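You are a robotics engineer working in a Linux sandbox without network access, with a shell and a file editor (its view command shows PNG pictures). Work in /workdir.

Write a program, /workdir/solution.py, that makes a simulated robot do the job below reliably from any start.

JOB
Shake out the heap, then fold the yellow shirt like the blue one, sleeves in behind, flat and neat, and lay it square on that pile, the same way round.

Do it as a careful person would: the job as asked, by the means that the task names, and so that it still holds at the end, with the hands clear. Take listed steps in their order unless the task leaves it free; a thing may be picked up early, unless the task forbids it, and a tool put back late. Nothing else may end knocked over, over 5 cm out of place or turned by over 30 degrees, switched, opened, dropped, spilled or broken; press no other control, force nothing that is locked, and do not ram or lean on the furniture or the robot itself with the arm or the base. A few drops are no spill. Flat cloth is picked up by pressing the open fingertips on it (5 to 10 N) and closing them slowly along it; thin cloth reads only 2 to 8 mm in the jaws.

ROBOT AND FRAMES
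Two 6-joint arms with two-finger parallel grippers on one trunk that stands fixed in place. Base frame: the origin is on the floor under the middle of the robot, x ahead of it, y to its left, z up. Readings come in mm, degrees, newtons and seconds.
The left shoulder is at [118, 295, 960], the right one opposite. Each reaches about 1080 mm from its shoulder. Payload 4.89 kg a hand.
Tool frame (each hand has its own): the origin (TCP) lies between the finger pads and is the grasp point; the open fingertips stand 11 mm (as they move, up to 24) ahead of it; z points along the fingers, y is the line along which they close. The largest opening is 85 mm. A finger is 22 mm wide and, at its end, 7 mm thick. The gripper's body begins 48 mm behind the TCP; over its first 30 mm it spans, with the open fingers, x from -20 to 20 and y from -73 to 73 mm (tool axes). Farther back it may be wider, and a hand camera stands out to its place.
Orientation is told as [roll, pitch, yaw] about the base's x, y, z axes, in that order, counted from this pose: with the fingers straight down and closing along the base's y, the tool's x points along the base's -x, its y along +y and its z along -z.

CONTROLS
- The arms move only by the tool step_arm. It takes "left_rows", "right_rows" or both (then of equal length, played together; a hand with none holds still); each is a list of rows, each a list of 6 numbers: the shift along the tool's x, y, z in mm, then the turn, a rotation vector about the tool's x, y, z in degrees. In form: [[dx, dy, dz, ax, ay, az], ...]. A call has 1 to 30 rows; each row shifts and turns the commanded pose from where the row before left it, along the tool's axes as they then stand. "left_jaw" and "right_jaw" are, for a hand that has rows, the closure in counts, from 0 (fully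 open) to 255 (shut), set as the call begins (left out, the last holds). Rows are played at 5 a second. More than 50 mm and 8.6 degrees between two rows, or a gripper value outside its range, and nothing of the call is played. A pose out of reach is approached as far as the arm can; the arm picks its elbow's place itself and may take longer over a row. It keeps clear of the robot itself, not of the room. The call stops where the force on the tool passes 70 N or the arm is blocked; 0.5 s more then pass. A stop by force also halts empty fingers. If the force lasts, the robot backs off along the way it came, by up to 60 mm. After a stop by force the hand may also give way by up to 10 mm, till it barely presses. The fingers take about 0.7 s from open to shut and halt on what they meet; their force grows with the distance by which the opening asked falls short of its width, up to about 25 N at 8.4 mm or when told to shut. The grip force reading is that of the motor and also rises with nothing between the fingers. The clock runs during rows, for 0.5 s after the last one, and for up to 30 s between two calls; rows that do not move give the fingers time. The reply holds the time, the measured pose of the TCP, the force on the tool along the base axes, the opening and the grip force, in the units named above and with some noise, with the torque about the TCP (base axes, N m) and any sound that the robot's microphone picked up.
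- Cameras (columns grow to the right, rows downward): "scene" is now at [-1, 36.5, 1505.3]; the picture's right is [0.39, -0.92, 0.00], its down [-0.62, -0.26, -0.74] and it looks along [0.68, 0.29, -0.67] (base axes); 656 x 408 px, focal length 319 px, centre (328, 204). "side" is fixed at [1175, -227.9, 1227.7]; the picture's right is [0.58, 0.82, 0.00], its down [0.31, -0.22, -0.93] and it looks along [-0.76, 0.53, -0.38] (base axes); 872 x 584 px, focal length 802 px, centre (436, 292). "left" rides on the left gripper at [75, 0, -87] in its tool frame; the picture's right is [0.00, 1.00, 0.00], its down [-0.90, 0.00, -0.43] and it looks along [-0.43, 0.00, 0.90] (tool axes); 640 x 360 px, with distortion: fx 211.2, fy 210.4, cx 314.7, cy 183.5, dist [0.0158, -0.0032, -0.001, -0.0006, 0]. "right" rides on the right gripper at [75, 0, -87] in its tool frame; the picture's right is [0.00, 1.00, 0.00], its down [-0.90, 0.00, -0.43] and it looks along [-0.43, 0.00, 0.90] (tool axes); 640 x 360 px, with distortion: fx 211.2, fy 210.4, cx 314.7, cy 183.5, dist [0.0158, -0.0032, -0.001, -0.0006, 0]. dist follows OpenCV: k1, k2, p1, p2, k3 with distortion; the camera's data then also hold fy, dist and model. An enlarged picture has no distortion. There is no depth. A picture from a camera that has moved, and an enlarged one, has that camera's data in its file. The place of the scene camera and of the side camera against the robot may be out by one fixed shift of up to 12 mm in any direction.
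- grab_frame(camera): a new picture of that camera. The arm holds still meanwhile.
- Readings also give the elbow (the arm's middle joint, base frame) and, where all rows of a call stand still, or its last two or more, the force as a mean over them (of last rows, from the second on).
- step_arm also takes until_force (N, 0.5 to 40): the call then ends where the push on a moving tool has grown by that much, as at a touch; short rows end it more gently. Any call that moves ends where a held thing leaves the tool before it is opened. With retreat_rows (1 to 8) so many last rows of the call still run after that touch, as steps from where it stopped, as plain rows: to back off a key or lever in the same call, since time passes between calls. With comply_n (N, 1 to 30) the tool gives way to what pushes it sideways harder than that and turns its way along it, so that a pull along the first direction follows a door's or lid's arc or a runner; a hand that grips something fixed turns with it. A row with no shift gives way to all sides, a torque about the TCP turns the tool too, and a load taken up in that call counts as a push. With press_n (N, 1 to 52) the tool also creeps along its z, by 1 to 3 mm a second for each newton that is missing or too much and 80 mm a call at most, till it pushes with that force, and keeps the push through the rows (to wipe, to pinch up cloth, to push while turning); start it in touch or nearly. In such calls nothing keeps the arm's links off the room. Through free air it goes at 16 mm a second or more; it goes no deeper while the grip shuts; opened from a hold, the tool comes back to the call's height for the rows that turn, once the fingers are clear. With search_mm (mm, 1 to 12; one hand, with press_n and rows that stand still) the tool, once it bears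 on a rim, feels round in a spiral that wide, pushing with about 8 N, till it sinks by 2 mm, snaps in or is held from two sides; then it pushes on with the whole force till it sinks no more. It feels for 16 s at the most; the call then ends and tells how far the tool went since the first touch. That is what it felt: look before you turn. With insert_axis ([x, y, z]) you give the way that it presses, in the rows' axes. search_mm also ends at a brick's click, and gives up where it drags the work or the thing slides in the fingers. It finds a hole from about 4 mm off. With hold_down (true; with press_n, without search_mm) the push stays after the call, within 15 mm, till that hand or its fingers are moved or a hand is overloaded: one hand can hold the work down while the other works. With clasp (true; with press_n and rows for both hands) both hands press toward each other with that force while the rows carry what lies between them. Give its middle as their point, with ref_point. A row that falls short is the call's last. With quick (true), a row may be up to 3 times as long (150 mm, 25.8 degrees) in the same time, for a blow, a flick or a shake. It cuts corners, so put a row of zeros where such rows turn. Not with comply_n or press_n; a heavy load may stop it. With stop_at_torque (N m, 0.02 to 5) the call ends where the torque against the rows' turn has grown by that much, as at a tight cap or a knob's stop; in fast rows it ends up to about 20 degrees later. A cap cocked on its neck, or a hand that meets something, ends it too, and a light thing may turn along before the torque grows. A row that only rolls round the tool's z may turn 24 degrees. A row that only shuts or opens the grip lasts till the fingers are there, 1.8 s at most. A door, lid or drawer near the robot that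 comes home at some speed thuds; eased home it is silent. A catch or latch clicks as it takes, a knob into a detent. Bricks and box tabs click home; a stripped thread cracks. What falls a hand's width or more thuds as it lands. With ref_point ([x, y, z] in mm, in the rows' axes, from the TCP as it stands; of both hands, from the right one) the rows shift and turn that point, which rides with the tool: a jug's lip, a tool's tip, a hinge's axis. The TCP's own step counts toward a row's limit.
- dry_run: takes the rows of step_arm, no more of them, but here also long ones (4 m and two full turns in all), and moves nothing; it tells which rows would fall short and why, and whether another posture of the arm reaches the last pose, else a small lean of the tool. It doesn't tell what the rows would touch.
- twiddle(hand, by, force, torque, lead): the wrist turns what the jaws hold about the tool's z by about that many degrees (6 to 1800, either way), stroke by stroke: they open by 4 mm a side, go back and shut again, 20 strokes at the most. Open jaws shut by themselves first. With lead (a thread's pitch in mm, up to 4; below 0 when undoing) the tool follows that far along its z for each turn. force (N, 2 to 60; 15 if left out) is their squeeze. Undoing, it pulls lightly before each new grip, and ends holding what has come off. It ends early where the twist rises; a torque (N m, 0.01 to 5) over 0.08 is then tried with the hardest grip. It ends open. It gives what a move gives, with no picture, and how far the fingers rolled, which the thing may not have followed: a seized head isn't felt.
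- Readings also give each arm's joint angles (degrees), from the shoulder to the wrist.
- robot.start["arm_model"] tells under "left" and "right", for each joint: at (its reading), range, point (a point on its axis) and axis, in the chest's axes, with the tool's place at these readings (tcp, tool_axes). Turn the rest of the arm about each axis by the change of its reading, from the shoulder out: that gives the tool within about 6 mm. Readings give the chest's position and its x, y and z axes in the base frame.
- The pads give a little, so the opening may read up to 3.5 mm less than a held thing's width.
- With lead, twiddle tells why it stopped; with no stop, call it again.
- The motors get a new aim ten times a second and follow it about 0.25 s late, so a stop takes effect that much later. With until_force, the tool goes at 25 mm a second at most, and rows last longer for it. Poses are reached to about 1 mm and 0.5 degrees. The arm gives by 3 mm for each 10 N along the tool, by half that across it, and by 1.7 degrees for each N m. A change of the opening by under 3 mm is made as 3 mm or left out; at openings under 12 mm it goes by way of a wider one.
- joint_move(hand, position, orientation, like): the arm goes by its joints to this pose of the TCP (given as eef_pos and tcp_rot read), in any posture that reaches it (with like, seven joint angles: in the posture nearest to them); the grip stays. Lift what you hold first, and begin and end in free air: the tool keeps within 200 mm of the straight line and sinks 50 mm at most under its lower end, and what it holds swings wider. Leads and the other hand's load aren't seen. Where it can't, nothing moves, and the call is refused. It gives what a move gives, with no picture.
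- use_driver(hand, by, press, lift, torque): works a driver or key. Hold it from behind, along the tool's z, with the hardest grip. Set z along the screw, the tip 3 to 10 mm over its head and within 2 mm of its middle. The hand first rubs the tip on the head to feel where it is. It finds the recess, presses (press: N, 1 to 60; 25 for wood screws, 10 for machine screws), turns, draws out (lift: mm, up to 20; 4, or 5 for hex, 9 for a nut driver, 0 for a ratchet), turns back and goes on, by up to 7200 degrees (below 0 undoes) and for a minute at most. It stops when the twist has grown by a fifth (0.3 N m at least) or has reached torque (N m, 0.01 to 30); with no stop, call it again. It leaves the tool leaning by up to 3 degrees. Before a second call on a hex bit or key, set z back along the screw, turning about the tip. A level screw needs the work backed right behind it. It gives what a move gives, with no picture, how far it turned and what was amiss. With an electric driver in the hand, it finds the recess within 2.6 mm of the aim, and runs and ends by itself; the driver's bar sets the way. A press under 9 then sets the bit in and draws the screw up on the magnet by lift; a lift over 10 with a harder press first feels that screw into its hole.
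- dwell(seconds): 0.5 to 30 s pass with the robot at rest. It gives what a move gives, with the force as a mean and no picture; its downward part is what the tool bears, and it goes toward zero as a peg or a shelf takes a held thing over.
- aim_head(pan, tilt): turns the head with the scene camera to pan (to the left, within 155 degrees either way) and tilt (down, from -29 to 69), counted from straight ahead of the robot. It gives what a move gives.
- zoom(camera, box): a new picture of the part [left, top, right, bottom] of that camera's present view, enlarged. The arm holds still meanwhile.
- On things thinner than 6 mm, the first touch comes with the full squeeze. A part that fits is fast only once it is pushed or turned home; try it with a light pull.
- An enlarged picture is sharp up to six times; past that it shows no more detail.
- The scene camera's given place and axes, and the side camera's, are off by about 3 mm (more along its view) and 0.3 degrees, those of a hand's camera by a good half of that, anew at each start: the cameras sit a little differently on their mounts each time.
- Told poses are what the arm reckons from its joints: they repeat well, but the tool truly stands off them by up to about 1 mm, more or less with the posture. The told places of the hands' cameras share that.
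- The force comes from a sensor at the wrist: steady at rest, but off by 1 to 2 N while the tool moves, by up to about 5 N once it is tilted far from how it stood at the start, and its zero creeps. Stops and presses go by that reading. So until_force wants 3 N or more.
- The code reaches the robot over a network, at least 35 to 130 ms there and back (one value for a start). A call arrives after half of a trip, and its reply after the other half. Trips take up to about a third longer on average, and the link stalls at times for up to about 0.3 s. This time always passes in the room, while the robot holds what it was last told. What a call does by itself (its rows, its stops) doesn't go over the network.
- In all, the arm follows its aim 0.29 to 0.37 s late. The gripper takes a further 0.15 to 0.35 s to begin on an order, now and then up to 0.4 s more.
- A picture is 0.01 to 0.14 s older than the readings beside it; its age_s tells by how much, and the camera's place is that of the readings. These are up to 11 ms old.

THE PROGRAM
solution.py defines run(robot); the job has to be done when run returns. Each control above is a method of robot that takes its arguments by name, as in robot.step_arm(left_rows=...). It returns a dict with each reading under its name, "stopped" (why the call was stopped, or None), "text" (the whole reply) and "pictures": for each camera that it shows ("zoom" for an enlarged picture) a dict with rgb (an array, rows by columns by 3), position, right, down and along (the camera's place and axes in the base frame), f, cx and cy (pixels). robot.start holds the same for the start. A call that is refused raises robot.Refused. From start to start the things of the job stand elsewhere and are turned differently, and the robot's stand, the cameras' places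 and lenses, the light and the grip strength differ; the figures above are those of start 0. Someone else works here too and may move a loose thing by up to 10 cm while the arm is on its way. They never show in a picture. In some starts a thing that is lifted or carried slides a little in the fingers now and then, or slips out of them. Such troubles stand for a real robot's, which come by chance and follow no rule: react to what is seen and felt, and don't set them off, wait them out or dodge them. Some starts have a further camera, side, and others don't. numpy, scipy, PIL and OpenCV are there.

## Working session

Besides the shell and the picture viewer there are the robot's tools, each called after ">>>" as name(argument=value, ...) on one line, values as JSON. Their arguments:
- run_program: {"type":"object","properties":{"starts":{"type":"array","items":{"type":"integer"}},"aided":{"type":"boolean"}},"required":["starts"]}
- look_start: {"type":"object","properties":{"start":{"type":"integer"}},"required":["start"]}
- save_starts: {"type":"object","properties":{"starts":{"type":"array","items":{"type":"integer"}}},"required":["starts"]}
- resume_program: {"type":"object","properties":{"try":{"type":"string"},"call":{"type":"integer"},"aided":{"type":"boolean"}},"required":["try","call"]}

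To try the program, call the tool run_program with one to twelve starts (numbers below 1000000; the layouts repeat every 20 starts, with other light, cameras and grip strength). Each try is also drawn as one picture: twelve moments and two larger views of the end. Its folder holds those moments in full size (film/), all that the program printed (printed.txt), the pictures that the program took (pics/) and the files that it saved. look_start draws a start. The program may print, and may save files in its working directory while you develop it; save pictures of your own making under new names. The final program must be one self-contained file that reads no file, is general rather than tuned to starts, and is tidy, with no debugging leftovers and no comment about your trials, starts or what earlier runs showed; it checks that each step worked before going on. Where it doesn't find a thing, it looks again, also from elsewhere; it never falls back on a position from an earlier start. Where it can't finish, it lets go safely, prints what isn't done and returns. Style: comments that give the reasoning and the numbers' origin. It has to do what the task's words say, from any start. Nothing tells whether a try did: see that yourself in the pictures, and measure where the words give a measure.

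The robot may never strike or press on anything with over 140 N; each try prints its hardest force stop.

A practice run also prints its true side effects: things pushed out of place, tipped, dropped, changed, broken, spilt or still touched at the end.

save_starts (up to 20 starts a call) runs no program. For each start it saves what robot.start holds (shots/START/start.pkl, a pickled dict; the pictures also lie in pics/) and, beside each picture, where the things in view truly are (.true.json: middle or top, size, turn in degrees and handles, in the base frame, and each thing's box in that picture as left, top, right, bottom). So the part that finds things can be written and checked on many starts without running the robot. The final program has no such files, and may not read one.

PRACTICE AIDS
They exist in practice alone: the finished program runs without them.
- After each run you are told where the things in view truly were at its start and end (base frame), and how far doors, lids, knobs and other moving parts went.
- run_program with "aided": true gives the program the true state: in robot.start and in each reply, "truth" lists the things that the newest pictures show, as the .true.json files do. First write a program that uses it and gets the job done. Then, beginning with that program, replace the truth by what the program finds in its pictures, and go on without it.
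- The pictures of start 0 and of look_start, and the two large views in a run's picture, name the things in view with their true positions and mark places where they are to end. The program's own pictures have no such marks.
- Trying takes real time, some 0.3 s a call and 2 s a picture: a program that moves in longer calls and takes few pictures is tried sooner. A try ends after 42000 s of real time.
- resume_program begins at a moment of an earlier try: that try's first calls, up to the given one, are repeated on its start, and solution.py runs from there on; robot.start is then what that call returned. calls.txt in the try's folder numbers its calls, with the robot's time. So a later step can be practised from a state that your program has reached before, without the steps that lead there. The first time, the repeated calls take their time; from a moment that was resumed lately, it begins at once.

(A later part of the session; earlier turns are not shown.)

```bash
cd /workdir; cat src/d_fold.py
```

```text
    # ---- pinching and letting go

    @staticmethod
    def on_cloth(stop, surface, opening):
        """The stop at the height at which its lowest edge just meets `surface`."""
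        lean, tilt = np.abs(np.radians(stop[4:]))
        return raised(stop, surface - stop[2] + FINGER / 2 * np.sin(lean)
                      + (opening / 2 + 7) * np.sin(tilt) - swing_back(opening) * np.cos(lean))

    def pinch(self, stops, opening, layers, least=.6):
        """Press the open fingertips on the cloth at the first stop and shut them along it,
        with the wrists so that the other stops can follow. A layer lies 1.3 mm thick. A hand
        that has less than `least` in its jaws tries again, wider and harder."""
        rig = self.rig
        ways = (rig.plan(by_hand(stops), touching=[0], empty=True)
                or rig.plan(by_hand(stops[:1]), touching=[0], empty=True))
        if not ways:
            raise Setback("the shirt lies out of reach")

        def above(height, hands):
            return {hand: self.on_cloth(ways[hand][0], ways[hand][0][2] + 1.3 * layers + height,
                                        opening) for hand in hands}

        hands = list(ways)
        self.go(above(22, hands), dict.fromkeys(hands, opening))
        for force, enough in ((7, least), (10, .6)):
            rig.move(by_hand([above(-2, hands)]), 60, pressing=True)
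            rig.play({hand: np.array([rig.aim[hand]] * 2) for hand in hands},
                     dict.fromkeys(hands, 0), press_n=force)
            hands = [hand for hand in hands if rig.opening(hand) < enough]
            if not hands:
                return
            opening += 14
            rig.move(by_hand([above(22, hands)]), 60)
            rig.grip(dict.fromkeys(hands, opening), 2)
        raise Setback("the cloth could not be pinched")

    def let_go(self, opening, slide, hands=HANDS):
        """Open a little, slide off the cloth low down, which strokes its edge flat, and rise."""
        rig = self.rig
        rig.grip(dict.fromkeys(hands, opening), 2)
        ways = {hand: [rig.aim[hand] + pose(slide + 4 * UP),
                       rig.aim[hand] + pose(1.2 * slide + 60 * UP)] for hand in hands}
        rig.move(ways if rig.clear(rig.tracks(ways, 150)) else rig.plan(ways), 150)

    @staticmethod
    def pair(middle, facing, span, trail=0.0, slope=0.0, splay=0.0, lean=0.0):
        """Both hands on a line that lies across `facing`, closing across that line. The tips
        are swung toward `facing` by `trail` degrees, and the left hand is higher by `slope`."""
        across, rise, _ = span / 2 * level(slope)
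        half = across * level(facing + 90) + rise * UP
        return {hand: pose(middle + SIDE[hand] * half, facing + 90,
                           slope + lean - SIDE[hand] * splay, -trail) for hand in HANDS}

    def look_at(self, point, height):
        cloth = Cloth(self.look_down("left", point, 0, height), point)
        self.rig.close_up([point + vec(x, y, 0) for x in (-200, 200) for y in (-220, 220)])  # DEV
        self.follow_pile()
        return cloth

    def beside_pile(self, x, half_width, gap, limit=20):
        """The place on the table at this x that is farthest to the right while a line
        along x through it stays clear of the pile."""
        line = np.linspace(-1, 1, 15)[:, None] * vec(half_width, 0, 0)
        place = vec(x, 500, self.rig.table)
        while place[1] > limit and self.rig.pile.distance(place + line).min() > gap:
            place[1] -= 5
        return place

    # ---- laying it out face up

    def find_hem(self, cloth):
        """Set the frame on the hem's corners. Returns its width, which is about 260 mm."""
        right, left = cloth.end_corners(self.hem.heading + 180)
        width = norm(left - right)
        log("hem", left, right, width)
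        if not 190 < width < 330:
            raise Setback("the hem did not come to lie straight")
        self.hem = Frame(at_height((left + right) / 2, self.rig.table),
                         nearest(heading_of(left - right) - 90, 0))
        return width

    def hang_by_hem(self):
        """Returns the hands' distance, and whether the shirt's front faces the robot."""
        rig = self.rig
        self.width = self.find_hem(self.look_at(self.hem.at(60, 0, 2), 430))
        hem, span, show = self.hem, self.width - 36, vec(700, 220, rig.table + 540)
        facing = nearest(hem.heading, -45, 180)
        # The fingers' full width just comes onto the hem, 18 mm in from each corner.
        self.pinch([self.pair(hem.at(11), facing, span),
                    self.pair(show, 0, span, 45),
                    self.pair(show - vec(100, 0, 400), 80 * (facing > -45), span)], 34, 2)
        self.carry([self.pair(hem.at(11, 0, 40), facing, span),
                    self.pair(hem.at(90, 0, 260), facing, span),
                    self.pair((hem.at(90, 0, 380) + show) / 2 - vec(50, 0, 0), .6 * facing, span),
                    self.pair(show, 0, span)], 420, smooth=4, rest=2)
        left, right = rig.aim["left"][:3], rig.aim["right"][:3]
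        view = rig.close_up([left + vec(0, 150, 0), right - vec(0, 150, 540)])
        mask, plain = hanging_sheet(view, left, right)
        drop = drop_of(mask)
        # The print on the chest is about 4000 mm2; the back is plain.
        printed = 9 * np.sum(opened(mask & ~plain, 3)[:, 40:100])
        log("hang", drop, printed)
        if not 1.3 < drop / self.width < 2.1:  # the body's length, up to that with the sleeves
            raise Setback("the shirt did not hang straight from its hem")
        return span, printed > 900

    def lay_crosswise(self, span):
        """Put the hem down a quarter turn round, where the hands can change corners."""
        self.hem = hem = Frame(self.beside_pile(max(self.rig.edge + 135, 600), 130, 66), 88)
        self.carry([self.pair(hem.at(150, 20, 520), 45, span),
                    self.pair(hem.at(230, 0, 430), 62, span, 15),
                    self.pair(hem.at(250, 0, 270), 80, span, 15),
                    self.pair(hem.at(50, 0, 45), hem.heading, span),
                    self.pair(hem.at(12, 0, 12), hem.heading, span)], 380, smooth=3)
        self.let_go(36, -10 * level(hem.heading))

    def lay_face_up(self, slant):
        """Hang the shirt by its hem and draw it out toward the robot, back first. It hangs
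        askew by `slant` degrees, so that the right sleeve falls clear of its shoulder."""
        rig = self.rig
        for turns in range(3):
            span, face_down = self.hang_by_hem()
            if not face_down:
                break
            self.lay_crosswise(span)
        else:
            raise Setback("the shirt could not be turned face up")
        # A pinch that goes down as it was taken opens by itself. One that has been turned
        # over stays curled unless the fingers trail.
        last = 42 if turns else 0
        hem = Frame(vec(max(rig.edge + 15, 510), 330, rig.table), -4)
        track = hem.moved(10, 0, -slant)
        for run in range(500, 300, -20):  # the longest draw that the arms can reach
            stops = [self.pair(track.at(share * run, 0, z), hem.heading - turn * slant, span,
                               trail, slope * slant)
                     for share, z, turn, slope, trail in (
                         (.9, 510, 1, 1, 55), (1, 430, 1, 1, 55), (.72, 240, .5, .85, 40),
                         (.27, 55, 0, .3, max(last, 20)), (0, 10, 0, 0, last))]
            if rig.plan(self.matched(stops)):
                break
        self.carry(stops[:1], 330, smooth=4)
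        self.carry(stops[1:], 300, down=True, smooth=3)
        self.let_go(30, -30 * level(hem.heading))
        self.hem = hem

    def find_fold_line(self):
        """Where the line of the first fold meets the hem and the shoulder; None if that
        shoulder is hidden by its sleeve."""
        cloth = self.look_at(self.hem.at(220, 40, 3), 470)
        self.find_hem(cloth)
        corner = cloth.end_corners(self.hem.heading + 180)[0]
        hem = self.hem.moved(0, self.hem.local(corner)[1] - self.width / 2)
        neck, misfit = cloth.neck(hem, self.width)
        top = np.interp(self.half, *Cloth.NECKLINE.T[::-1])
        beyond = cloth.ends(neck, self.half + vec(-20, 0, 10))[1] - top
        log("neck", hem.local(neck.origin), neck.heading - hem.heading, misfit, beyond, cloth.area)
        # A clear shoulder fits to about 1.5 mm and slopes as NECKLINE does.
        if misfit > 3.5 or abs(beyond - (8, 0, -5)).max() > 10:
            return None
        # The fold comes to lie some 8 mm inside the line of the pinches.
        line = self.half + 4
        return hem.at(cloth.ends(hem, [line])[0, 0], line), neck.at(top - 2, line)

    # ---- folding
    # Cloth hangs straight down from a hand and then lies flat. So to leave a fold where it
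    # belongs, the hand goes up and down at 45 degrees; on an arc it would roll the fold on.

    def tauten(self, middle, facing, span, trail):
        """Part the hands till the cloth between them pulls; returns their distance. 1.5 N
        keep the sag of a shirt that weighs under 1 N to 20 mm."""
        def pull():
            forces = [vec(*self.rig.reading[hand + "_ft_force"]) for hand in HANDS]
            return (forces[1] - forces[0]) @ level(facing + 90) / 2

        slack = pull()
        for more in (12, 20, 28, 36, 44, 52):
            self.carry([self.pair(middle, facing, span + more, trail)], 60, rest=2)
            log("pull", more, pull() - slack)
            if pull() - slack > 1.3:
                return span + more
        raise Setback("the fingers did not get hem and shoulder")

    def fold_first_side(self, bottom, top):
        """Hung from the fold's line, the side and its sleeve fall in behind the back. Drawn
        out toward the robot, the shirt then lies face down with them on top."""
        rig = self.rig
        line = Frame((bottom + top) / 2, heading_of(top - bottom) - 90)
        span = norm(top - bottom) - FINGER - 7
        x = max(rig.edge + 35, 535)
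        corner = self.beside_pile(x + 110, 110, 66) - vec(110, 0, 0)
        end = Frame(corner + vec(0, 14 + span / 2, 0), 0)
        # The lower sleeve touches down 90 mm toward the hem, so that it lies at its own slope.
        hang = end.at(300, 80, 535)
        # Front and back, both doubled, read 3.1 to 4.5 mm; held by less, the hem hangs crooked.
        self.pinch([self.pair(line.origin, line.heading, span), self.pair(hang, 0, span, 30)],
                   30, 2, least=3.05)
        self.carry([self.pair(line.at(0, 0, 40), line.heading, span),
                    self.pair(line.at(-60, 0, 300), .9 * line.heading, span + 2),
                    self.pair(line.at(-60, -40, 490), line.heading / 2, span + 2, 15),
                    self.pair(hang, 0, span - 8, 30)], 330, smooth=4, rest=2)
        span = self.tauten(hang, 0, span, 30)
        rig.close_up([hang + vec(0, 250, 20), hang - vec(0, 250, 500)])  # DEV
        for run in range(490, 380, -15):
            stops = [self.pair(end.at(*place), 0, span, trail) for place, trail in (
                ((run - 30, 90, 515), 60), ((run, 90, 455), 60), ((275, 0, 230), 45),
                ((65, 0, 40), 44), ((0, 0, 13), 44))]
            if rig.plan(self.matched(stops)):
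                break
        self.carry(stops, 300, down=True, smooth=2)
        self.let_go(24, vec(-32, 0, 0))
        self.length = span + 25
        self.hem = Frame(corner + vec(self.half - 10, 0, 0), 90)

    def fold_second_side(self):
        """The sleeve draws its side over, while the other hand brings the hem's corner. It is
        taken a little beyond its middle, so that the cuff trails and comes to lie on top."""
        cloth = self.look_at(self.hem.at(self.length / 2, 130, 5), 500)
        stations = np.linspace(.14, .84, 15) * self.length
        fold = squared(self.hem, stations, cloth.sides(self.hem, stations)[0])
        fold = fold.moved(np.median(cloth.ends(fold, range(60, 160, 20))[0]), 2 * self.half + 2)
        sleeve = fold.local(cloth.points)[1].max()
        bow = np.ptp(cloth.ends(fold, [-160, -5])[0])  # under 10 mm on a straight hem
        log("second", fold.origin, fold.heading, cloth.sides(fold, [18])[1, 0], sleeve, bow)
        if not .5 < sleeve / self.length < 1.05 or bow > 23:
            raise Setback("the first side did not fold as it should")
        reach = min(1.68 * self.half, sleeve - 35)  # so it ends 30 mm short of the first fold
        middle = cloth.ends(fold, [reach])[1, 0] - 32  # the sleeve is 65 mm wide there
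        corner = cloth.sides(fold, [18])[1, 0] - 7
        # It goes a little toward the collar, to keep its bulk out of the last fold.
        flap, line = np.clip(corner, 30, 70), middle + 15
        stops = [{"left": pose(fold.at(*left), fold.heading),
                  "right": pose(fold.at(17, right, z), fold.heading, 0, -trail)}
                 for left, right, z, trail in (
                     ((middle, reach, 0), corner, 0, 0),
                     ((line, .72 * reach, .3 * reach), .65 * flap, .6 * flap, 0),
                     ((line, 0, reach), .2 * flap, flap + 2, 15),
                     ((line, -.53 * reach, .55 * reach), -.55 * flap, .7 * flap + 3, 30),
                     ((line, -reach, 26), -.9 * flap, 14, 40))]
        self.pinch(stops, 30, 2)
        self.carry(stops[1:], 200, down=True, smooth=2)
        self.let_go(24, 14 * level(fold.heading + 90))
        self.hem = fold.moved(0, -self.half)

    def measure_strip(self, length, height):
        """Square the frame to the edge of the first fold, which is the straight one.
        Returns the cloth and its width."""
        cloth = self.look_at(self.hem.at(length / 2, 0, height), 420)
        first, last = np.median(cloth.ends(self.hem, range(-40, 41, 20)), axis=1)
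        hem, stations = self.hem.moved(first), np.linspace(.1, .84, 17) * (last - first)
        hem = squared(hem, stations, cloth.sides(hem, stations)[0])
        width = min(np.percentile(cloth.sides(hem, stations)[1], 35), 2 * self.half - 6)
        self.hem = hem.moved(np.median(cloth.ends(hem, range(40, 141, 20))[0]), width / 2)
        log("strip", self.hem.origin, hem.heading, width, last - first,
            cloth.sides(hem, stations).astype(int))
        return cloth, width

    def tuck_in(self):
        """Turn in whatever still sticks out on the second side, be it a cuff or the side
        itself. Returns the cloth as it then lies, and its width."""
        for attempt in range(3):
            cloth, width = self.measure_strip(self.length, 8)
            fold = self.hem.moved(0, width / 2)
            along, right = fold.local(cloth.points)
            out = right.max()
            log("out", out, along[right.argmax()])
            if out < 16 or attempt == 2:  # the task allows 15 mm
                break
            place = np.clip(np.median(along[right > out - 6]), 16, self.length - 30)
            # A flap of under 30 mm would spring back, so a shorter one is taken deeper.
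            flap = max(out - 8, 28)
            stops = [{"left": pose(fold.at(place, x, z), fold.heading, 0, -trail)}
                     for x, z, trail in ((out - 10, 0, 0), (.6 * out - 8, .6 * flap + 4, 0),
                                         (0, flap + 10, 15), (-.6 * flap, .6 * flap + 16, 30),
                                         (out - 8 - 2 * flap, 20, 35))]
            self.pinch(stops, 30, 2)
            self.carry(stops[1:], 200, down=True, smooth=2)
            self.let_go(24, 12 * level(fold.heading + 90), ["left"])
        return cloth, width

    @staticmethod
    def shoulders(cloth, hem, width):
        """The frame between the strip's shoulders."""
        top = np.median(cloth.ends(hem, range(-40, 41, 20))[1])
        stations = top - np.linspace(40, 110, 8)
        edge = squared(hem, stations, cloth.sides(hem, stations)[0])
        edge = Frame(edge.at(top - 40), (edge.heading + hem.heading) / 2)
        width = min(width, cloth.sides(edge, [-10])[1, 0])
        return edge.moved(cloth.ends(edge, [20, width - 20])[1].mean(), width / 2)

    def fold_in_half(self, cloth, width):
        """Take the hem to the shoulders. First the strip is drawn toward the pile, which
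        brings the shoulders into the right arm's reach."""
        rig, hem = self.rig, self.hem
        length = hem.local(self.shoulders(cloth, hem, width).origin)[0]
        left, right = cloth.sides(hem, [22])[:, 0]
        span, facing, inset = min(right - left - 44, 150), hem.heading - 180, 13
        places = (left + right) / 2 + vec(-span, span) / 2
        near, far = (hem.at(along + inset, place)
                     for along, place in zip(cloth.ends(hem, places)[0], places))
        askew = nearest(heading_of(far - near) - 90, facing)
        drawn = hem.moved(-np.clip(hem.at(length)[1] - 310, 60, 160))
        # The round of the fold takes up 20 mm more than a sharp one would.
        half = length / 2 - 12 - inset
        stops = [self.pair((near + far) / 2, askew, span),
                 self.pair((near + far) / 2 + 45 * UP, askew, span),
                 self.pair(drawn.at(50, 0, 120), askew, span, -20),
                 self.pair(drawn.at(length / 2 - 5, 0, half), facing, span)]
        self.pinch(stops + [self.pair(drawn.at(length - 30, 0, 26), facing, span)], 30, 3)
        self.carry(stops[1:], 180, smooth=2)
        # From the top of the way, a look shows where the shoulders have got to.
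        cloth = Cloth(rig.picture("right"), drawn.at(length, 0, 8))
        top = self.shoulders(cloth, drawn, width)
        log("top", drawn.local(top.origin), length, top.heading - hem.heading, width)
        if norm(top.origin - drawn.at(length)) > 60:
            top = drawn.moved(length)
        end = top.moved(-inset - 2)
        # Folding mirrors a slanting hem.
        facing = 2 * (top.heading - 180) - (askew + top.heading - hem.heading)
        self.carry([self.pair(end.at(-back, 0, z), facing, span, trail) for back, z, trail in (
            (half - 30, half - 2, 15), (35, 55, 25), (0, 14, 42))],
            180, smooth=2)
        self.let_go(30, 55 * level(top.heading))
        self.hem, self.length = top.moved(-length / 2), length

    # ---- onto the pile

    def slide(self, frames):
        """Press the open fingertips on the packet and slide it through these frames. They grip
        the cloth better than the table does."""
        rig = self.rig
        stops = [self.pair(frame.at(0, 0, 8), frame.heading - 180, 110, splay=12)
                 for frame in frames]
        ways = rig.plan(by_hand(stops), touching=range(len(stops)), empty=True)
        if not ways:
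            raise Setback("the shirt lies out of reach")
        self.go({hand: raised(way[0], 55) for hand, way in ways.items()}, both(50))
        rig.move({hand: way[:1] for hand, way in ways.items()}, 90, pressing=True)
        rig.play({hand: np.array([rig.aim[hand]] * 4) for hand in HANDS}, press_n=6)
        rig.move({hand: [raised(stop, rig.aim[hand][2] - stop[2]) for stop in way[1:]]
                  for hand, way in ways.items()}, 110, smooth=2, pressing=True)
        rig.move({hand: [raised(rig.aim[hand], 55)] for hand in HANDS}, 150)

    def measure_packet(self):
        """Square the frame to the edge of the last fold, and centre it on the far half.
        Returns the width there."""
        cloth = self.look_at(self.hem.at(self.length / 4, 0, 15), 420)
        across = self.hem.moved(0, np.median(self.hem.local(cloth.points)[1]), 90)
        stations = np.arange(-56, 57, 8.)
        fold = squared(across, stations, cloth.sides(across, stations)[0]).moved(0, 0, -90)
        left, right = np.median(cloth.sides(fold, np.linspace(.25, .37, 5) * self.length), axis=1)
        self.hem = fold.moved(0, (left + right) / 2)
        log("packet", self.hem.origin, self.hem.heading, right - left, self.hem.origin[0] - self.rig.edge, cloth.ends(self.hem, [-60, 0, 60])[1], cloth.area)
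        if cloth.area > 1.3 * self.rig.pile.length * self.rig.pile.width:
            raise Setback("the shirt did not stay folded in half")
        return right - left

    def bring_to_edge(self):
        """A pinch from above gets the upper layers only. So the packet is slid till hem and
        shoulders stand out over the table's edge, where fingers can get under them. A half
        is 0.43 of the length or more, so 0.375 on the table leaves 20 mm of hem to take.
        Returns the packet's width."""
        rig, kept = self.rig, .375 * self.length
        for _ in range(4):
            width = self.measure_packet()
            askew = nearest(self.hem.heading, 180) - 180
            if -9 < self.hem.origin[0] - rig.edge - kept < 7 and abs(askew) < 5:
                return width
            middle, x = self.hem.moved(80), rig.edge + kept - 80
            askew *= 1.04  # the packet lags a little behind the fingers
            end = Frame(self.beside_pile(x, 85, width / 2 + 14, 40), middle.heading - askew)
            # It turns on the way, while there is still room beside the pile.
            turned = Frame(end.origin + min(abs(askew), 45) * vec(.8, 1, 0), end.heading)
            start = Frame(at_height(middle.origin, rig.table), middle.heading)
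            self.slide([start, Frame((start.origin + turned.origin) / 2, start.heading - askew / 2),
                        turned, end])
            self.hem = end.moved(-80)
        raise Setback("the folded shirt could not be slid to the table's edge")

    def clamp(self, rim, span):
        """Bring the lower fingers up under the overhang, then shut the jaws round them. The
        flatter the hands lie the better; to keep the left wrist off its arm's base, both may
        have to lean to the right. Returns their trail, splay and lean."""
        rig = self.rig
        for trail, splay, lean in sorted(
                itertools.product(range(25, 51, 5), (15, 9), range(0, 31, 5)),
                key=lambda angles: .45 * angles[2] - angles[0]):
            if rig.settle(self.pair(rim.at(-14, 0, -12), 0, span, trail, 0, splay, lean))[1] == 0:
                break
        else:
            raise Setback("the table's edge is out of reach")

        def lower_tips(opening, *places):
            """The ways on which the lower fingertips pass these (x, z) from the edge."""
            forward, up, _ = opening / 2 * level(trail)
            ways = by_hand([self.pair(rim.at(x + forward, 0, z + up), 0, span, trail, 0, splay,
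                                      lean) for x, z in places])
            return {hand: [ahead(stop, swing_back(opening)) for stop in way]
                    for hand, way in ways.items()}

        # As low as the upper fingers allow: they stay 16 mm over the table.
        low = max(16 - WIDE * np.sin(np.radians(trail)), -38)
        log("clamp", trail, splay, lean, rim.origin[1], span)
        self.go({hand: way[0] for hand, way in lower_tips(WIDE, (70, 75)).items()}, both(WIDE))
        rig.move(lower_tips(WIDE, (-45, 60), (-55, 25)))
        for last_try in (False, True):
            rig.move(lower_tips(WIDE, (-55, low + 7), (-25, low), (-11, low)), 90)
            rig.move(lower_tips(WIDE, (-9, -12), (-5, 8)), 70)
            for opening, x in ((56, -4), (28, -2), (0, 2)):
                rig.move(lower_tips(max(opening, 8), (x, 8)), 60, both(opening), wait=1,
                         rest=0 if opening else 2, pressing=True)
            # Shoulder and hem read 4 to 8 mm together, a shoulder alone 3.
            if last_try or sum(map(rig.opening, HANDS)) > 7.8:
                break
            rig.move(lower_tips(8, (-12, 8)), 60)  # draw it out farther
            rig.move(lower_tips(WIDE, (-25, 8), (-55, 8)), 60, both(WIDE))
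        if not rig.holds(*HANDS):
            raise Setback("the fingers did not get the folded shirt")
        return trail, splay, lean

    def lift_packet(self):
        """Held through shoulders and hem, the packet hangs as a shut pouch that keeps the
        sleeves in. Returns the hands' distance, and that from the fingertips to the fold."""
        rig = self.rig
        span = np.clip(self.bring_to_edge() - 38, 112, 150)  # outside the collar's 100 mm
        rim = Frame(vec(rig.edge, self.hem.at(.3 * self.length)[1], rig.table), 0)
        held = self.hem.origin[0] - rig.edge + 3
        self.find_pile(rig.pile.middle)
        steep, splay, lean = self.clamp(rim, span)
        high = rim.at(max(held, 560 - rig.edge), -30, held + 110)
        # The hands part by 8 mm, which draws the collar smooth.
        self.carry([self.pair(point, 0, span + more, trail, 0, splay, lean)
                    for point, more, trail in ((rim.at(18, 0, 50), 0, .8 * steep),
                                               (rim.at(held - 35, 0, held), 4, 15), (high, 8, 5))],
                   200, smooth=4, rest=1)
        view = rig.close_up([high + vec(0, 170, 30), high - vec(0, 170, 330)])
        mask, _ = hanging_sheet(view, rig.aim["left"][:3], rig.aim["right"][:3])
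        if drop_of(mask) > 1.55 * held:
            raise Setback("the folded shirt fell open in the air")
        return span + 8, held

    def lay_on_pile(self, span, held):
        """Drawn out over the pile from the fold to the collar, the shirt turns face up. A look
        before letting go shows if it has to be lifted and laid again."""
        rig = self.rig
        self.follow_pile()
        pile = Frame(rig.pile.middle, rig.pile.heading)
        # 40 mm of it are in the jaws. The fold touches down 14 mm early, to be drawn straight.
        end, near = pile.moved((held - 40) / 2), -held - 14

        def hold(frame, along, z, trail=0):
            return self.pair(frame.at(along, 0, z), frame.heading, span, trail, splay=15)

        high = (rig.aim["left"] + rig.aim["right"])[:3] / 2
        coming = [hold(Frame((high + end.at(near, 0, held + 60)) / 2, end.heading / 2), 0, 0)]
        for attempt in range(3):
            way = [hold(end, *stop) for stop in (
                (near - 5, held + 40), (near, held - 4), (near + .45 * held, .72 * held, -15),
                (-18, 48, -30), (0, 22, -30))]
            self.carry(coming + way[:1], 200, smooth=4)
            self.carry(way[1:], 150, smooth=2)
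            along, right, turn = misplacement(self.view_of_pile(), self.from_head)
            log("misplaced", along, right, turn, held)
            if attempt == 2 or (max(abs(along), abs(right)) < 7 and abs(turn) < 3.5):
                break
            shirt, coming = pile.moved(along, right, turn), way[-2:0:-1]
            end = pile.moved(*shirt.local(end.origin), end.heading - shirt.heading)
        # The rear fingers pass over all that was in the jaws and stroke it down.
        rig.grip(both(36), 2)
        rig.move(rig.plan(self.matched([hold(end, 72, 20), hold(end, 78, 80)])), 150)

    def pat_flat(self):
        """The sleeves have sunk into the fold and keep it round. Pats down to 12 mm, which
        take under 10 N, settle them; a stroke would drag the shirt or the pile along."""
        rig = self.rig
        pile = Frame(rig.pile.middle, rig.pile.heading)
        stops = [self.pair(pile.at(along, right, z), pile.heading, 104, splay=12)
                 for along, right in ((-55, -18), (-55, 18), (-25, 18), (-25, -18))
                 for z in (58, 12, 58)]
        ways = rig.plan(by_hand(stops), touching=range(len(stops)), empty=True)
        if ways:
            self.go({hand: way[0] for hand, way in ways.items()}, both(30))
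            for first in range(0, len(stops), 3):
                rig.move({hand: way[max(first - 1, 0):first + 2] for hand, way in ways.items()},
                         130, rest=1, pressing=True)
            rig.move({hand: way[-1:] for hand, way in ways.items()}, 130)

    def inspect(self):
        """Look at the result and take the hands away."""
        view = self.look_down("right", self.rig.pile.middle, 20, 350)
        self.go({})
        self.rig.close_up([self.rig.pile.middle + vec(x, y, 0) for x in (-150, 150) for y in (-150, 150)])  # DEV
        fault = fault_on_pile(view, self.rig.pile)
        if fault:
            raise Setback(fault)

    # ---- all in order

    def fold_and_stack(self):
        self.half = self.rig.pile.width / 2 + 4  # the round of a side fold takes up 4 mm
        for slant in (10, 18, 14):
            self.lay_face_up(slant)
            line = self.find_fold_line()
            if line:
                break
        else:
            raise Setback("the shoulder did not come to lie clear")
        self.fold_first_side(*line)
        self.fold_second_side()
        self.fold_in_half(*self.tuck_in())
        self.lay_on_pile(*self.lift_packet())
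        self.pat_flat()
        self.inspect()

    def attempt(self, number):
        if not self.rig.pile:
            self.survey()
        self.follow_pile()
        span = self.take_cuffs(number)
        self.shake_out(span)
        self.follow_pile()
        self.lay_by_cuffs(span)
        self.fold_and_stack()


def run(robot):
    """Whatever goes wrong, the shirt is a heap again at worst, so the job begins afresh."""
    job = Job(robot)
    for number in range(7):
        try:
            job.attempt(number)
            print("The yellow shirt lies folded on the pile.")
            return
        except (Setback, robot.Refused) as setback:
            print(f"Setback: {setback}.")
            log(_tb.format_exc())
        try:
            job.put_down()
        except (Setback, robot.Refused):
            log(_tb.format_exc())
            job.rig.grip(both(WIDE))
        if job.rig.reading["clock"] > 720:  # an attempt takes four minutes
            break
    print("Not done: the yellow shirt does not lie neatly folded on the pile.")
```

```bash
cd /workdir; cat src/a_core.py
```

```text
"""Shake out the yellow shirt, fold it like the blue one and lay it on the pile.

1. Feel the table's height and near edge; measure the pile and find its collar.
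2. Hang the heap up and take its lowest end, hand over hand, till both cuffs are held.
3. Shake it out, then lay it down, take it by the hem and draw it out face up.
4. Fold each side in behind the back with its sleeve, then the hem to the shoulders.
5. Take hem and shoulders together at the table's edge, and lay the shirt face up on the pile.

Each step is checked by the jaws' opening, the force or a picture. After a setback the shirt
is put down and the job begins afresh. Lengths are in mm, angles in degrees, in the base frame.
"""

import itertools

import cv2
import numpy as np
from scipy import ndimage
from scipy.spatial.distance import cdist
from scipy.spatial.transform import Rotation

HANDS = ("left", "right")
SIDE = {"left": 1, "right": -1}
OTHER = {"left": "right", "right": "left"}
UP = np.array([0.0, 0.0, 1.0])
FINGERS_DOWN = np.diag([-1.0, 1.0, -1.0])
TIPS = 24.0  # the shut fingertips stand this far ahead of the TCP
WIDE = 85.0  # the largest opening
FINGER = 22.0  # a finger's width; it is 7 mm thick


class Setback(Exception):
    """A step did not work out; the text says which."""


# ---------------------------------------------------------------- geometry

def vec(*numbers):
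    return np.array(numbers, float)


def norm(v):
    return float(np.linalg.norm(v))


def level(heading):
    """The horizontal unit vector with this heading (degrees from ahead to the left)."""
    angle = np.radians(heading)
    return np.stack([np.cos(angle), np.sin(angle), 0 * angle], axis=-1)


def heading_of(v):
    return np.degrees(np.arctan2(v[..., 1], v[..., 0]))


def nearest(angle, to, period=360):
    """The angle, give or take whole periods, that lies nearest to another."""
    return to + (angle - to + period / 2) % period - period / 2


def at_height(point, z):
    return vec(point[0], point[1], z)


def pose(point, heading=0.0, lean=0.0, tilt=0.0):
    """A hand's pose as six numbers, which can be added and blended. The point is that of
    the shut fingertips. The jaws close across `heading`, with the camera behind. From
    straight down, the tips are swung forward by `lean`, which leaves both at one height,
    and to the left by `tilt`."""
    return vec(*point, heading, lean, tilt)


def swing_back(opening):
    """The tips open on an arc, which draws them back by 13 mm when wide open."""
    return 13 * (opening / WIDE) ** 2.7


def half_turned(poses):
    """The same poses of the fingers, with the camera on the other side."""
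    return poses * (1, 1, 1, 1, -1, -1) + (0, 0, 0, 180, 0, 0)


def axes_of(poses):
    angles = poses[..., [3, 5, 4]] * (1, 1, -1)
    return Rotation.from_euler("ZXY", angles, degrees=True).as_matrix() @ FINGERS_DOWN


def ahead(start, distance):
    """The pose that far on along the fingers."""
    return start + pose(distance * axes_of(start)[:, 2])


class Frame:
    """A place and a heading. On the shirt: the hem's middle, and the way to the collar."""

    def __init__(self, origin, heading):
        self.origin, self.heading = origin, float(heading)

    def at(self, along, right=0.0, up=0.0):
        return (self.origin + along * level(self.heading) + right * level(self.heading - 90)
                + up * UP)

    def local(self, points):
        return [(points - self.origin) @ level(self.heading - angle) for angle in (0, 90)]

    def moved(self, along, right=0.0, turn=0.0):
        return Frame(self.at(along, right), self.heading + turn)


def shoulder(hand):
    """Where the arm's first two axes cross, after arm_model."""
    return vec(60, 420 * SIDE[hand], 960)


class Postures:
    """An arm's elbow-up postures for a list of poses. The lengths are those of arm_model."""

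    # Balls that cover the arm: two knuckles, the camera and the gripper's body (tool axes,
    # from the fingertips), then two on the wrist, four on the forearm, four on the upper arm.
    ON_HAND = np.array([(0, 45, -86), (0, -45, -86), (72, 0, -124), (0, 0, -149), (0, 0, -209)])
    RADII = np.array([26, 26, 30, 42, 42] + [58] * 6 + [70] * 3 + [90])

    def __init__(self, hand, poses):
        points, axes, base = poses[:, :3], axes_of(poses), shoulder(hand)
        flange = points - (242 + TIPS) * axes[..., 2]
        radius = np.maximum(np.hypot(*(flange - base).T[:2]), 135)
        heading = heading_of(flange - base) + SIDE[hand] * np.degrees(np.arcsin(134 / radius))
        out, across = level(heading), level(heading + 90)
        link = np.cross(axes[..., 2], across)
        freedom = np.linalg.norm(link, axis=1)
        link /= np.maximum(freedom, 1e-6)[:, None]
        wrist = flange - 100 * link
        forward, above = np.sum((wrist - base) * out, axis=1), wrist[:, 2] - base[2]
        self.stretch = np.hypot(forward, above)
        cosine = (425 ** 2 + self.stretch ** 2 - 392 ** 2) / (2 * 425 * self.stretch)
        rise = (np.arctan2(above, forward) + np.arccos(np.clip(cosine, -1, 1)))[:, None]
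        elbow = base + 425 * (np.cos(rise) * out + np.sin(rise) * UP)
        forearm_end = wrist + 127 * SIDE[hand] * across
        self.balls = np.stack([points + axes @ ball for ball in self.ON_HAND] + [flange, wrist]
                              + [forearm_end + share * (elbow - forearm_end)
                                 for share in (0, .2, .45, .7)]
                              + [base - 138 * SIDE[hand] * across + share * (elbow - base)
                                 for share in (.25, .5, .75, 1)], axis=1)
        roll = np.degrees(np.arccos(np.clip(-np.sum(link * axes[..., 0], axis=1), -1, 1)))
        # Short of the straight arm (817 mm), of the arm's own base, the wrist's singular posture
        # and the end of its roll (172 degrees).
        self.reachable = (self.stretch < 809) & (forward > 164) & (freedom > .3) & (roll < 169)
        self.easy = (self.stretch < 796) & (forward > 172) & (freedom > .45) & (roll < 160)

    @classmethod
    def gaps(cls, first, second):
        """The clearance between each of one arm's postures and each of the other's."""
        apart = cdist(first.reshape(-1, 3), second.reshape(-1, 3))
        apart = apart.reshape(len(first), -1, len(second), len(cls.RADII))
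        return ((apart - cls.RADII).min(3) - cls.RADII[:, None]).min(1)


# ---------------------------------------------------------------- moving

class Rig:
    """The robot, moved by poses in the base frame, clear of the table and the pile."""

    def __init__(self, robot):
        self.robot = robot
        self.reading = robot.start
        self.aim = {hand: self.measured(hand) for hand in HANDS}
        self.table = -np.inf  # the table's height, once it has been felt
        self.edge = 480.0  # the x of its near edge; until it is felt, where the hands wait
        self.pile = None
        self.head_view = None
        self.casts = {}  # each camera's colour cast
        self.jaws = dict.fromkeys(HANDS, WIDE)  # the openings last asked for

    def measured(self, hand):
        swing = Rotation.from_euler("xyz", self.reading[hand + "_tcp_rot"], degrees=True)
        heading, tilt, pitch = swing.as_euler("ZXY", degrees=True)
        tcp = vec(*self.reading[hand + "_eef_pos"])
        heading = nearest(heading, heading_of(tcp - shoulder(hand)))
        return ahead(pose(tcp, heading, -pitch, tilt), TIPS)

    def opening(self, hand):
        return self.reading[hand + "_gripper_width"]

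    def holds(self, *hands):
        """Shut on nothing the jaws read 0; one layer of cloth is about a millimetre."""
        return all(self.jaws[hand] == 0 and 0.6 < self.opening(hand) < 38 for hand in hands)

    def headroom(self, balls):
        """For each posture, how far the arm behind the fingers is from the table, the pile
        and the beam that the arms stand on (with 20 mm to spare, x < 145 and z < 817)."""
        blocks = [(self.edge - balls[..., 0], self.table), (balls[..., 0] - 145, 817)]
        if self.pile:
            blocks.append((self.pile.distance(balls), self.pile.middle[2]))
        room = np.min([np.hypot(np.maximum(beside, 0), np.maximum(balls[..., 2] - top, 0))
                       for beside, top in blocks], axis=0)
        return (room - Postures.RADII).min(1)

    def settle(self, wishes, touching=False):
        """The poses that lean least from the wished ones while both arms reach and stay
        clear, and the sum of the squared leans. Hands that are touching get no further
        tilt, as that would lift one fingertip."""
        changes = np.array([pose((0, 0, 0), 0, lean, tilt) for lean in range(-72, 73, 6)
                            for tilt in ([0] if touching else range(-45, 46, 15))
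                            if abs(lean) <= 48 or not touching])
        costs = changes[:, 4] ** 2 + 2 * changes[:, 5] ** 2
        choices = []
        for hand, wish in wishes.items():
            arm = Postures(hand, wish + changes)
            good = np.flatnonzero(arm.easy & (self.headroom(arm.balls) > 6))
            good = good[np.argsort(costs[good], kind="stable")[:36]]
            if not len(good):
                return None, np.inf
            choices.append((good, arm.balls[good]))
        total = costs[choices[0][0]]
        if len(choices) == 2:
            total = total[:, None] + costs[choices[1][0]]
            total[Postures.gaps(choices[0][1], choices[1][1]) < 12] = np.inf
        best = np.unravel_index(np.argmin(total), total.shape)
        return {hand: wishes[hand] + changes[good[index]]
                for hand, (good, _), index in zip(wishes, choices, best)}, total[best]

    def plan(self, ways, touching=(), empty=False):
        """Settle each stop of the hands' ways; `touching` numbers the stops on the cloth.
        Hands that are still empty may do it all turned half round. None if nothing fits."""
        best, least = None, np.inf
        for turns in itertools.product({False, empty}, repeat=len(ways)):
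            turned = {}
            for (hand, way), turn in zip(ways.items(), turns):
                turned[hand] = way = half_turned(np.array(way)) if turn else np.array(way)
                about = heading_of(way[0, :3] - shoulder(hand)) if empty else self.aim[hand][3]
                way[:, 3] += nearest(way[0, 3], about) - way[0, 3]
            # A wrist that has far to roll costs time: 90 degrees count as 13 of lean.
            cost = sum(2 * abs(way[0, 3] - self.aim[hand][3]) for hand, way in turned.items())
            stops = []
            for index, wishes in enumerate(zip(*turned.values())):
                stop, price = self.settle(dict(zip(ways, wishes)), index in touching)
                stops.append(stop)
                cost += price * (1 if index in touching else .2)
                if cost >= least:
                    break
            else:
                best, least = {hand: [stop[hand] for stop in stops] for hand in ways}, cost
        return best

    def tracks(self, ways, speed, smooth=1, wait=0, rest=0):
        """One pose a row for each hand, in step through the stops at up to `speed` mm/s.
        `smooth` averages the progress over so many rows: over one period of its swing,
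        that leaves hanging cloth at rest. `wait` and `rest` rows stand still at the
        beginning and at the end."""
        legs = max(len(way) for way in ways.values())
        ways = {hand: np.array([self.aim[hand], *way] + [way[-1]] * (legs - len(way)))
                for hand, way in ways.items()}
        steps = np.diff(np.array(list(ways.values())), axis=1)
        turning = np.abs(steps[..., 3:]).sum(2)
        # The TCP's step counts, which a turn about the tips adds to: 0.42 mm a degree.
        rows = np.maximum(np.linalg.norm(steps[..., :3], axis=2) * 5 / speed,
                          turning / (22 if speed > 230 else 8.4)).max(0)
        marks = np.concatenate([[0], np.cumsum(np.maximum(rows, 1e-3))])
        count = int(np.ceil(marks[-1]))
        pace = np.convolve(np.full(count, marks[-1] / count), np.full(smooth, 1 / smooth))
        progress = np.cumsum(np.pad(pace, (wait, rest)))
        return {hand: np.stack([np.interp(progress, marks, column) for column in way.T], axis=1)
                for hand, way in ways.items()}

    def clear(self, tracks):
        """Whether the arms can follow the tracks without meeting anything."""
        count = len(next(iter(tracks.values())))
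        arms = {hand: Postures(hand, tracks.get(hand, np.tile(self.aim[hand], (count, 1))))
                for hand in HANDS}
        return (Postures.gaps(arms["left"].balls, arms["right"].balls).diagonal().min() > -4
                and all(arms[hand].reachable.all() and self.headroom(arms[hand].balls).min() > 0
                        for hand in tracks))

    def play(self, tracks, jaws=None, pressing=False, **options):
        """Play the tracks; `jaws` gives openings in mm, and `pressing` says that the hands may
        come to bear on something. Tells whether they got to the end."""
        for first in range(0, len(next(iter(tracks.values()))), 30):
            order = dict(options)
            for hand, track in tracks.items():
                poses = np.array([self.aim[hand], *track[first:first + 30]])
                axes = axes_of(poses)
                back = axes[:-1].transpose(0, 2, 1)
                shifts = back @ np.diff(poses[:, :3] - TIPS * axes[..., 2], axis=0)[..., None]
                turns = Rotation.from_matrix(back @ axes[1:]).as_rotvec(degrees=True)
                order[hand + "_rows"] = np.hstack([shifts[..., 0], turns]).tolist()
                if jaws and hand in jaws:
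                    self.jaws[hand] = jaws[hand]
                    order[hand + "_jaw"] = int(round(255 * (1 - jaws[hand] / WIDE)))
            self.reading = self.robot.step_arm(**order)
            arrived = not self.reading["stopped"]
            for hand in tracks:
                self.aim[hand] = tracks[hand][first:first + 30][-1]
                # Rows count from the commanded pose. That is the aim unless the call was cut
                # short; under a push it lies deeper than the hand by what the arm gives.
                now = self.measured(hand)
                now[3] = nearest(now[3], self.aim[hand][3])
                miss, twist = norm((now - self.aim[hand])[:3]), norm((now - self.aim[hand])[3:])
                if "press_n" in options and not self.reading["stopped"]:
                    self.aim[hand] = ahead(now, .35 * options["press_n"])
                elif self.reading["stopped"] or twist > 2 or miss > (12 if pressing else 2.5):
                    self.aim[hand] = now
                arrived = arrived and miss < 20 and twist < 8
            if not arrived:
                return False
        return True

    def repaired(self, ways):
        """The ways, if need be with settled stops put in between till they are clear."""
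        for _ in range(3):
            if not ways or self.clear(self.tracks(ways, 240)):
                return ways
            ways = self.plan({hand: [stop for last, coming in zip([self.aim[hand], *way], way)
                                     for stop in ((last + coming) / 2, coming)]
                              for hand, way in ways.items()})
        return None

    def move(self, ways, speed=230, jaws=None, smooth=1, wait=0, rest=0, **options):
        """Move the hands through their stops. Tells whether they got to the end."""
        ways = self.repaired(ways)
        if not ways:
            raise Setback("the arms found no clear way")
        if speed > 230:
            options["quick"] = True
        return self.play(self.tracks(ways, speed, smooth, wait, rest), jaws, **options)

    def in_turns(self, ways):
        """The ways for both hands at once if that is clear, else for one after the other."""
        for first in (None, *ways):
            order = {hand: way if not first else way + [way[-1]] if hand == first else
                     [way[0]] + way for hand, way in ways.items()}
            if self.clear(self.tracks(order, 240)):
                return order
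        return self.repaired(ways)

    def grip(self, jaws, rows=5):
        """Set the openings. Five rows cover the gripper's delay and its stroke. They sway by a
        hair, because rows that stand still would each wait for the fingers."""
        sway = np.outer(np.arange(rows)[::-1] % 2, pose((.3, 0, 0)))
        self.play({hand: self.aim[hand] + sway for hand in jaws}, jaws)

    def picture(self, camera):
        picture = self.robot.grab_frame(camera=camera)["pictures"][camera]
        view = View(picture, self.casts.get(camera))
        self.casts[camera] = view.cast
        return view

    def turn_head(self, pan, tilt):
        self.robot.aim_head(pan=float(pan), tilt=float(tilt))
        self.head_view = self.picture("scene")

    def close_up(self, points):
        """An enlarged picture from the head that takes in all these points."""
        pixels = self.head_view.pixels(np.array(points))
        size = vec(*self.head_view.rgb.shape[1::-1])
        low, high = np.clip(pixels.min(0), 0, size - 40), np.clip(pixels.max(0), 40, size)
        box = [int(number) for number in (*low, *high)]
        picture = self.robot.zoom(camera="scene", box=box)["pictures"]["zoom"]
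        return View(picture, self.head_view.cast)
```

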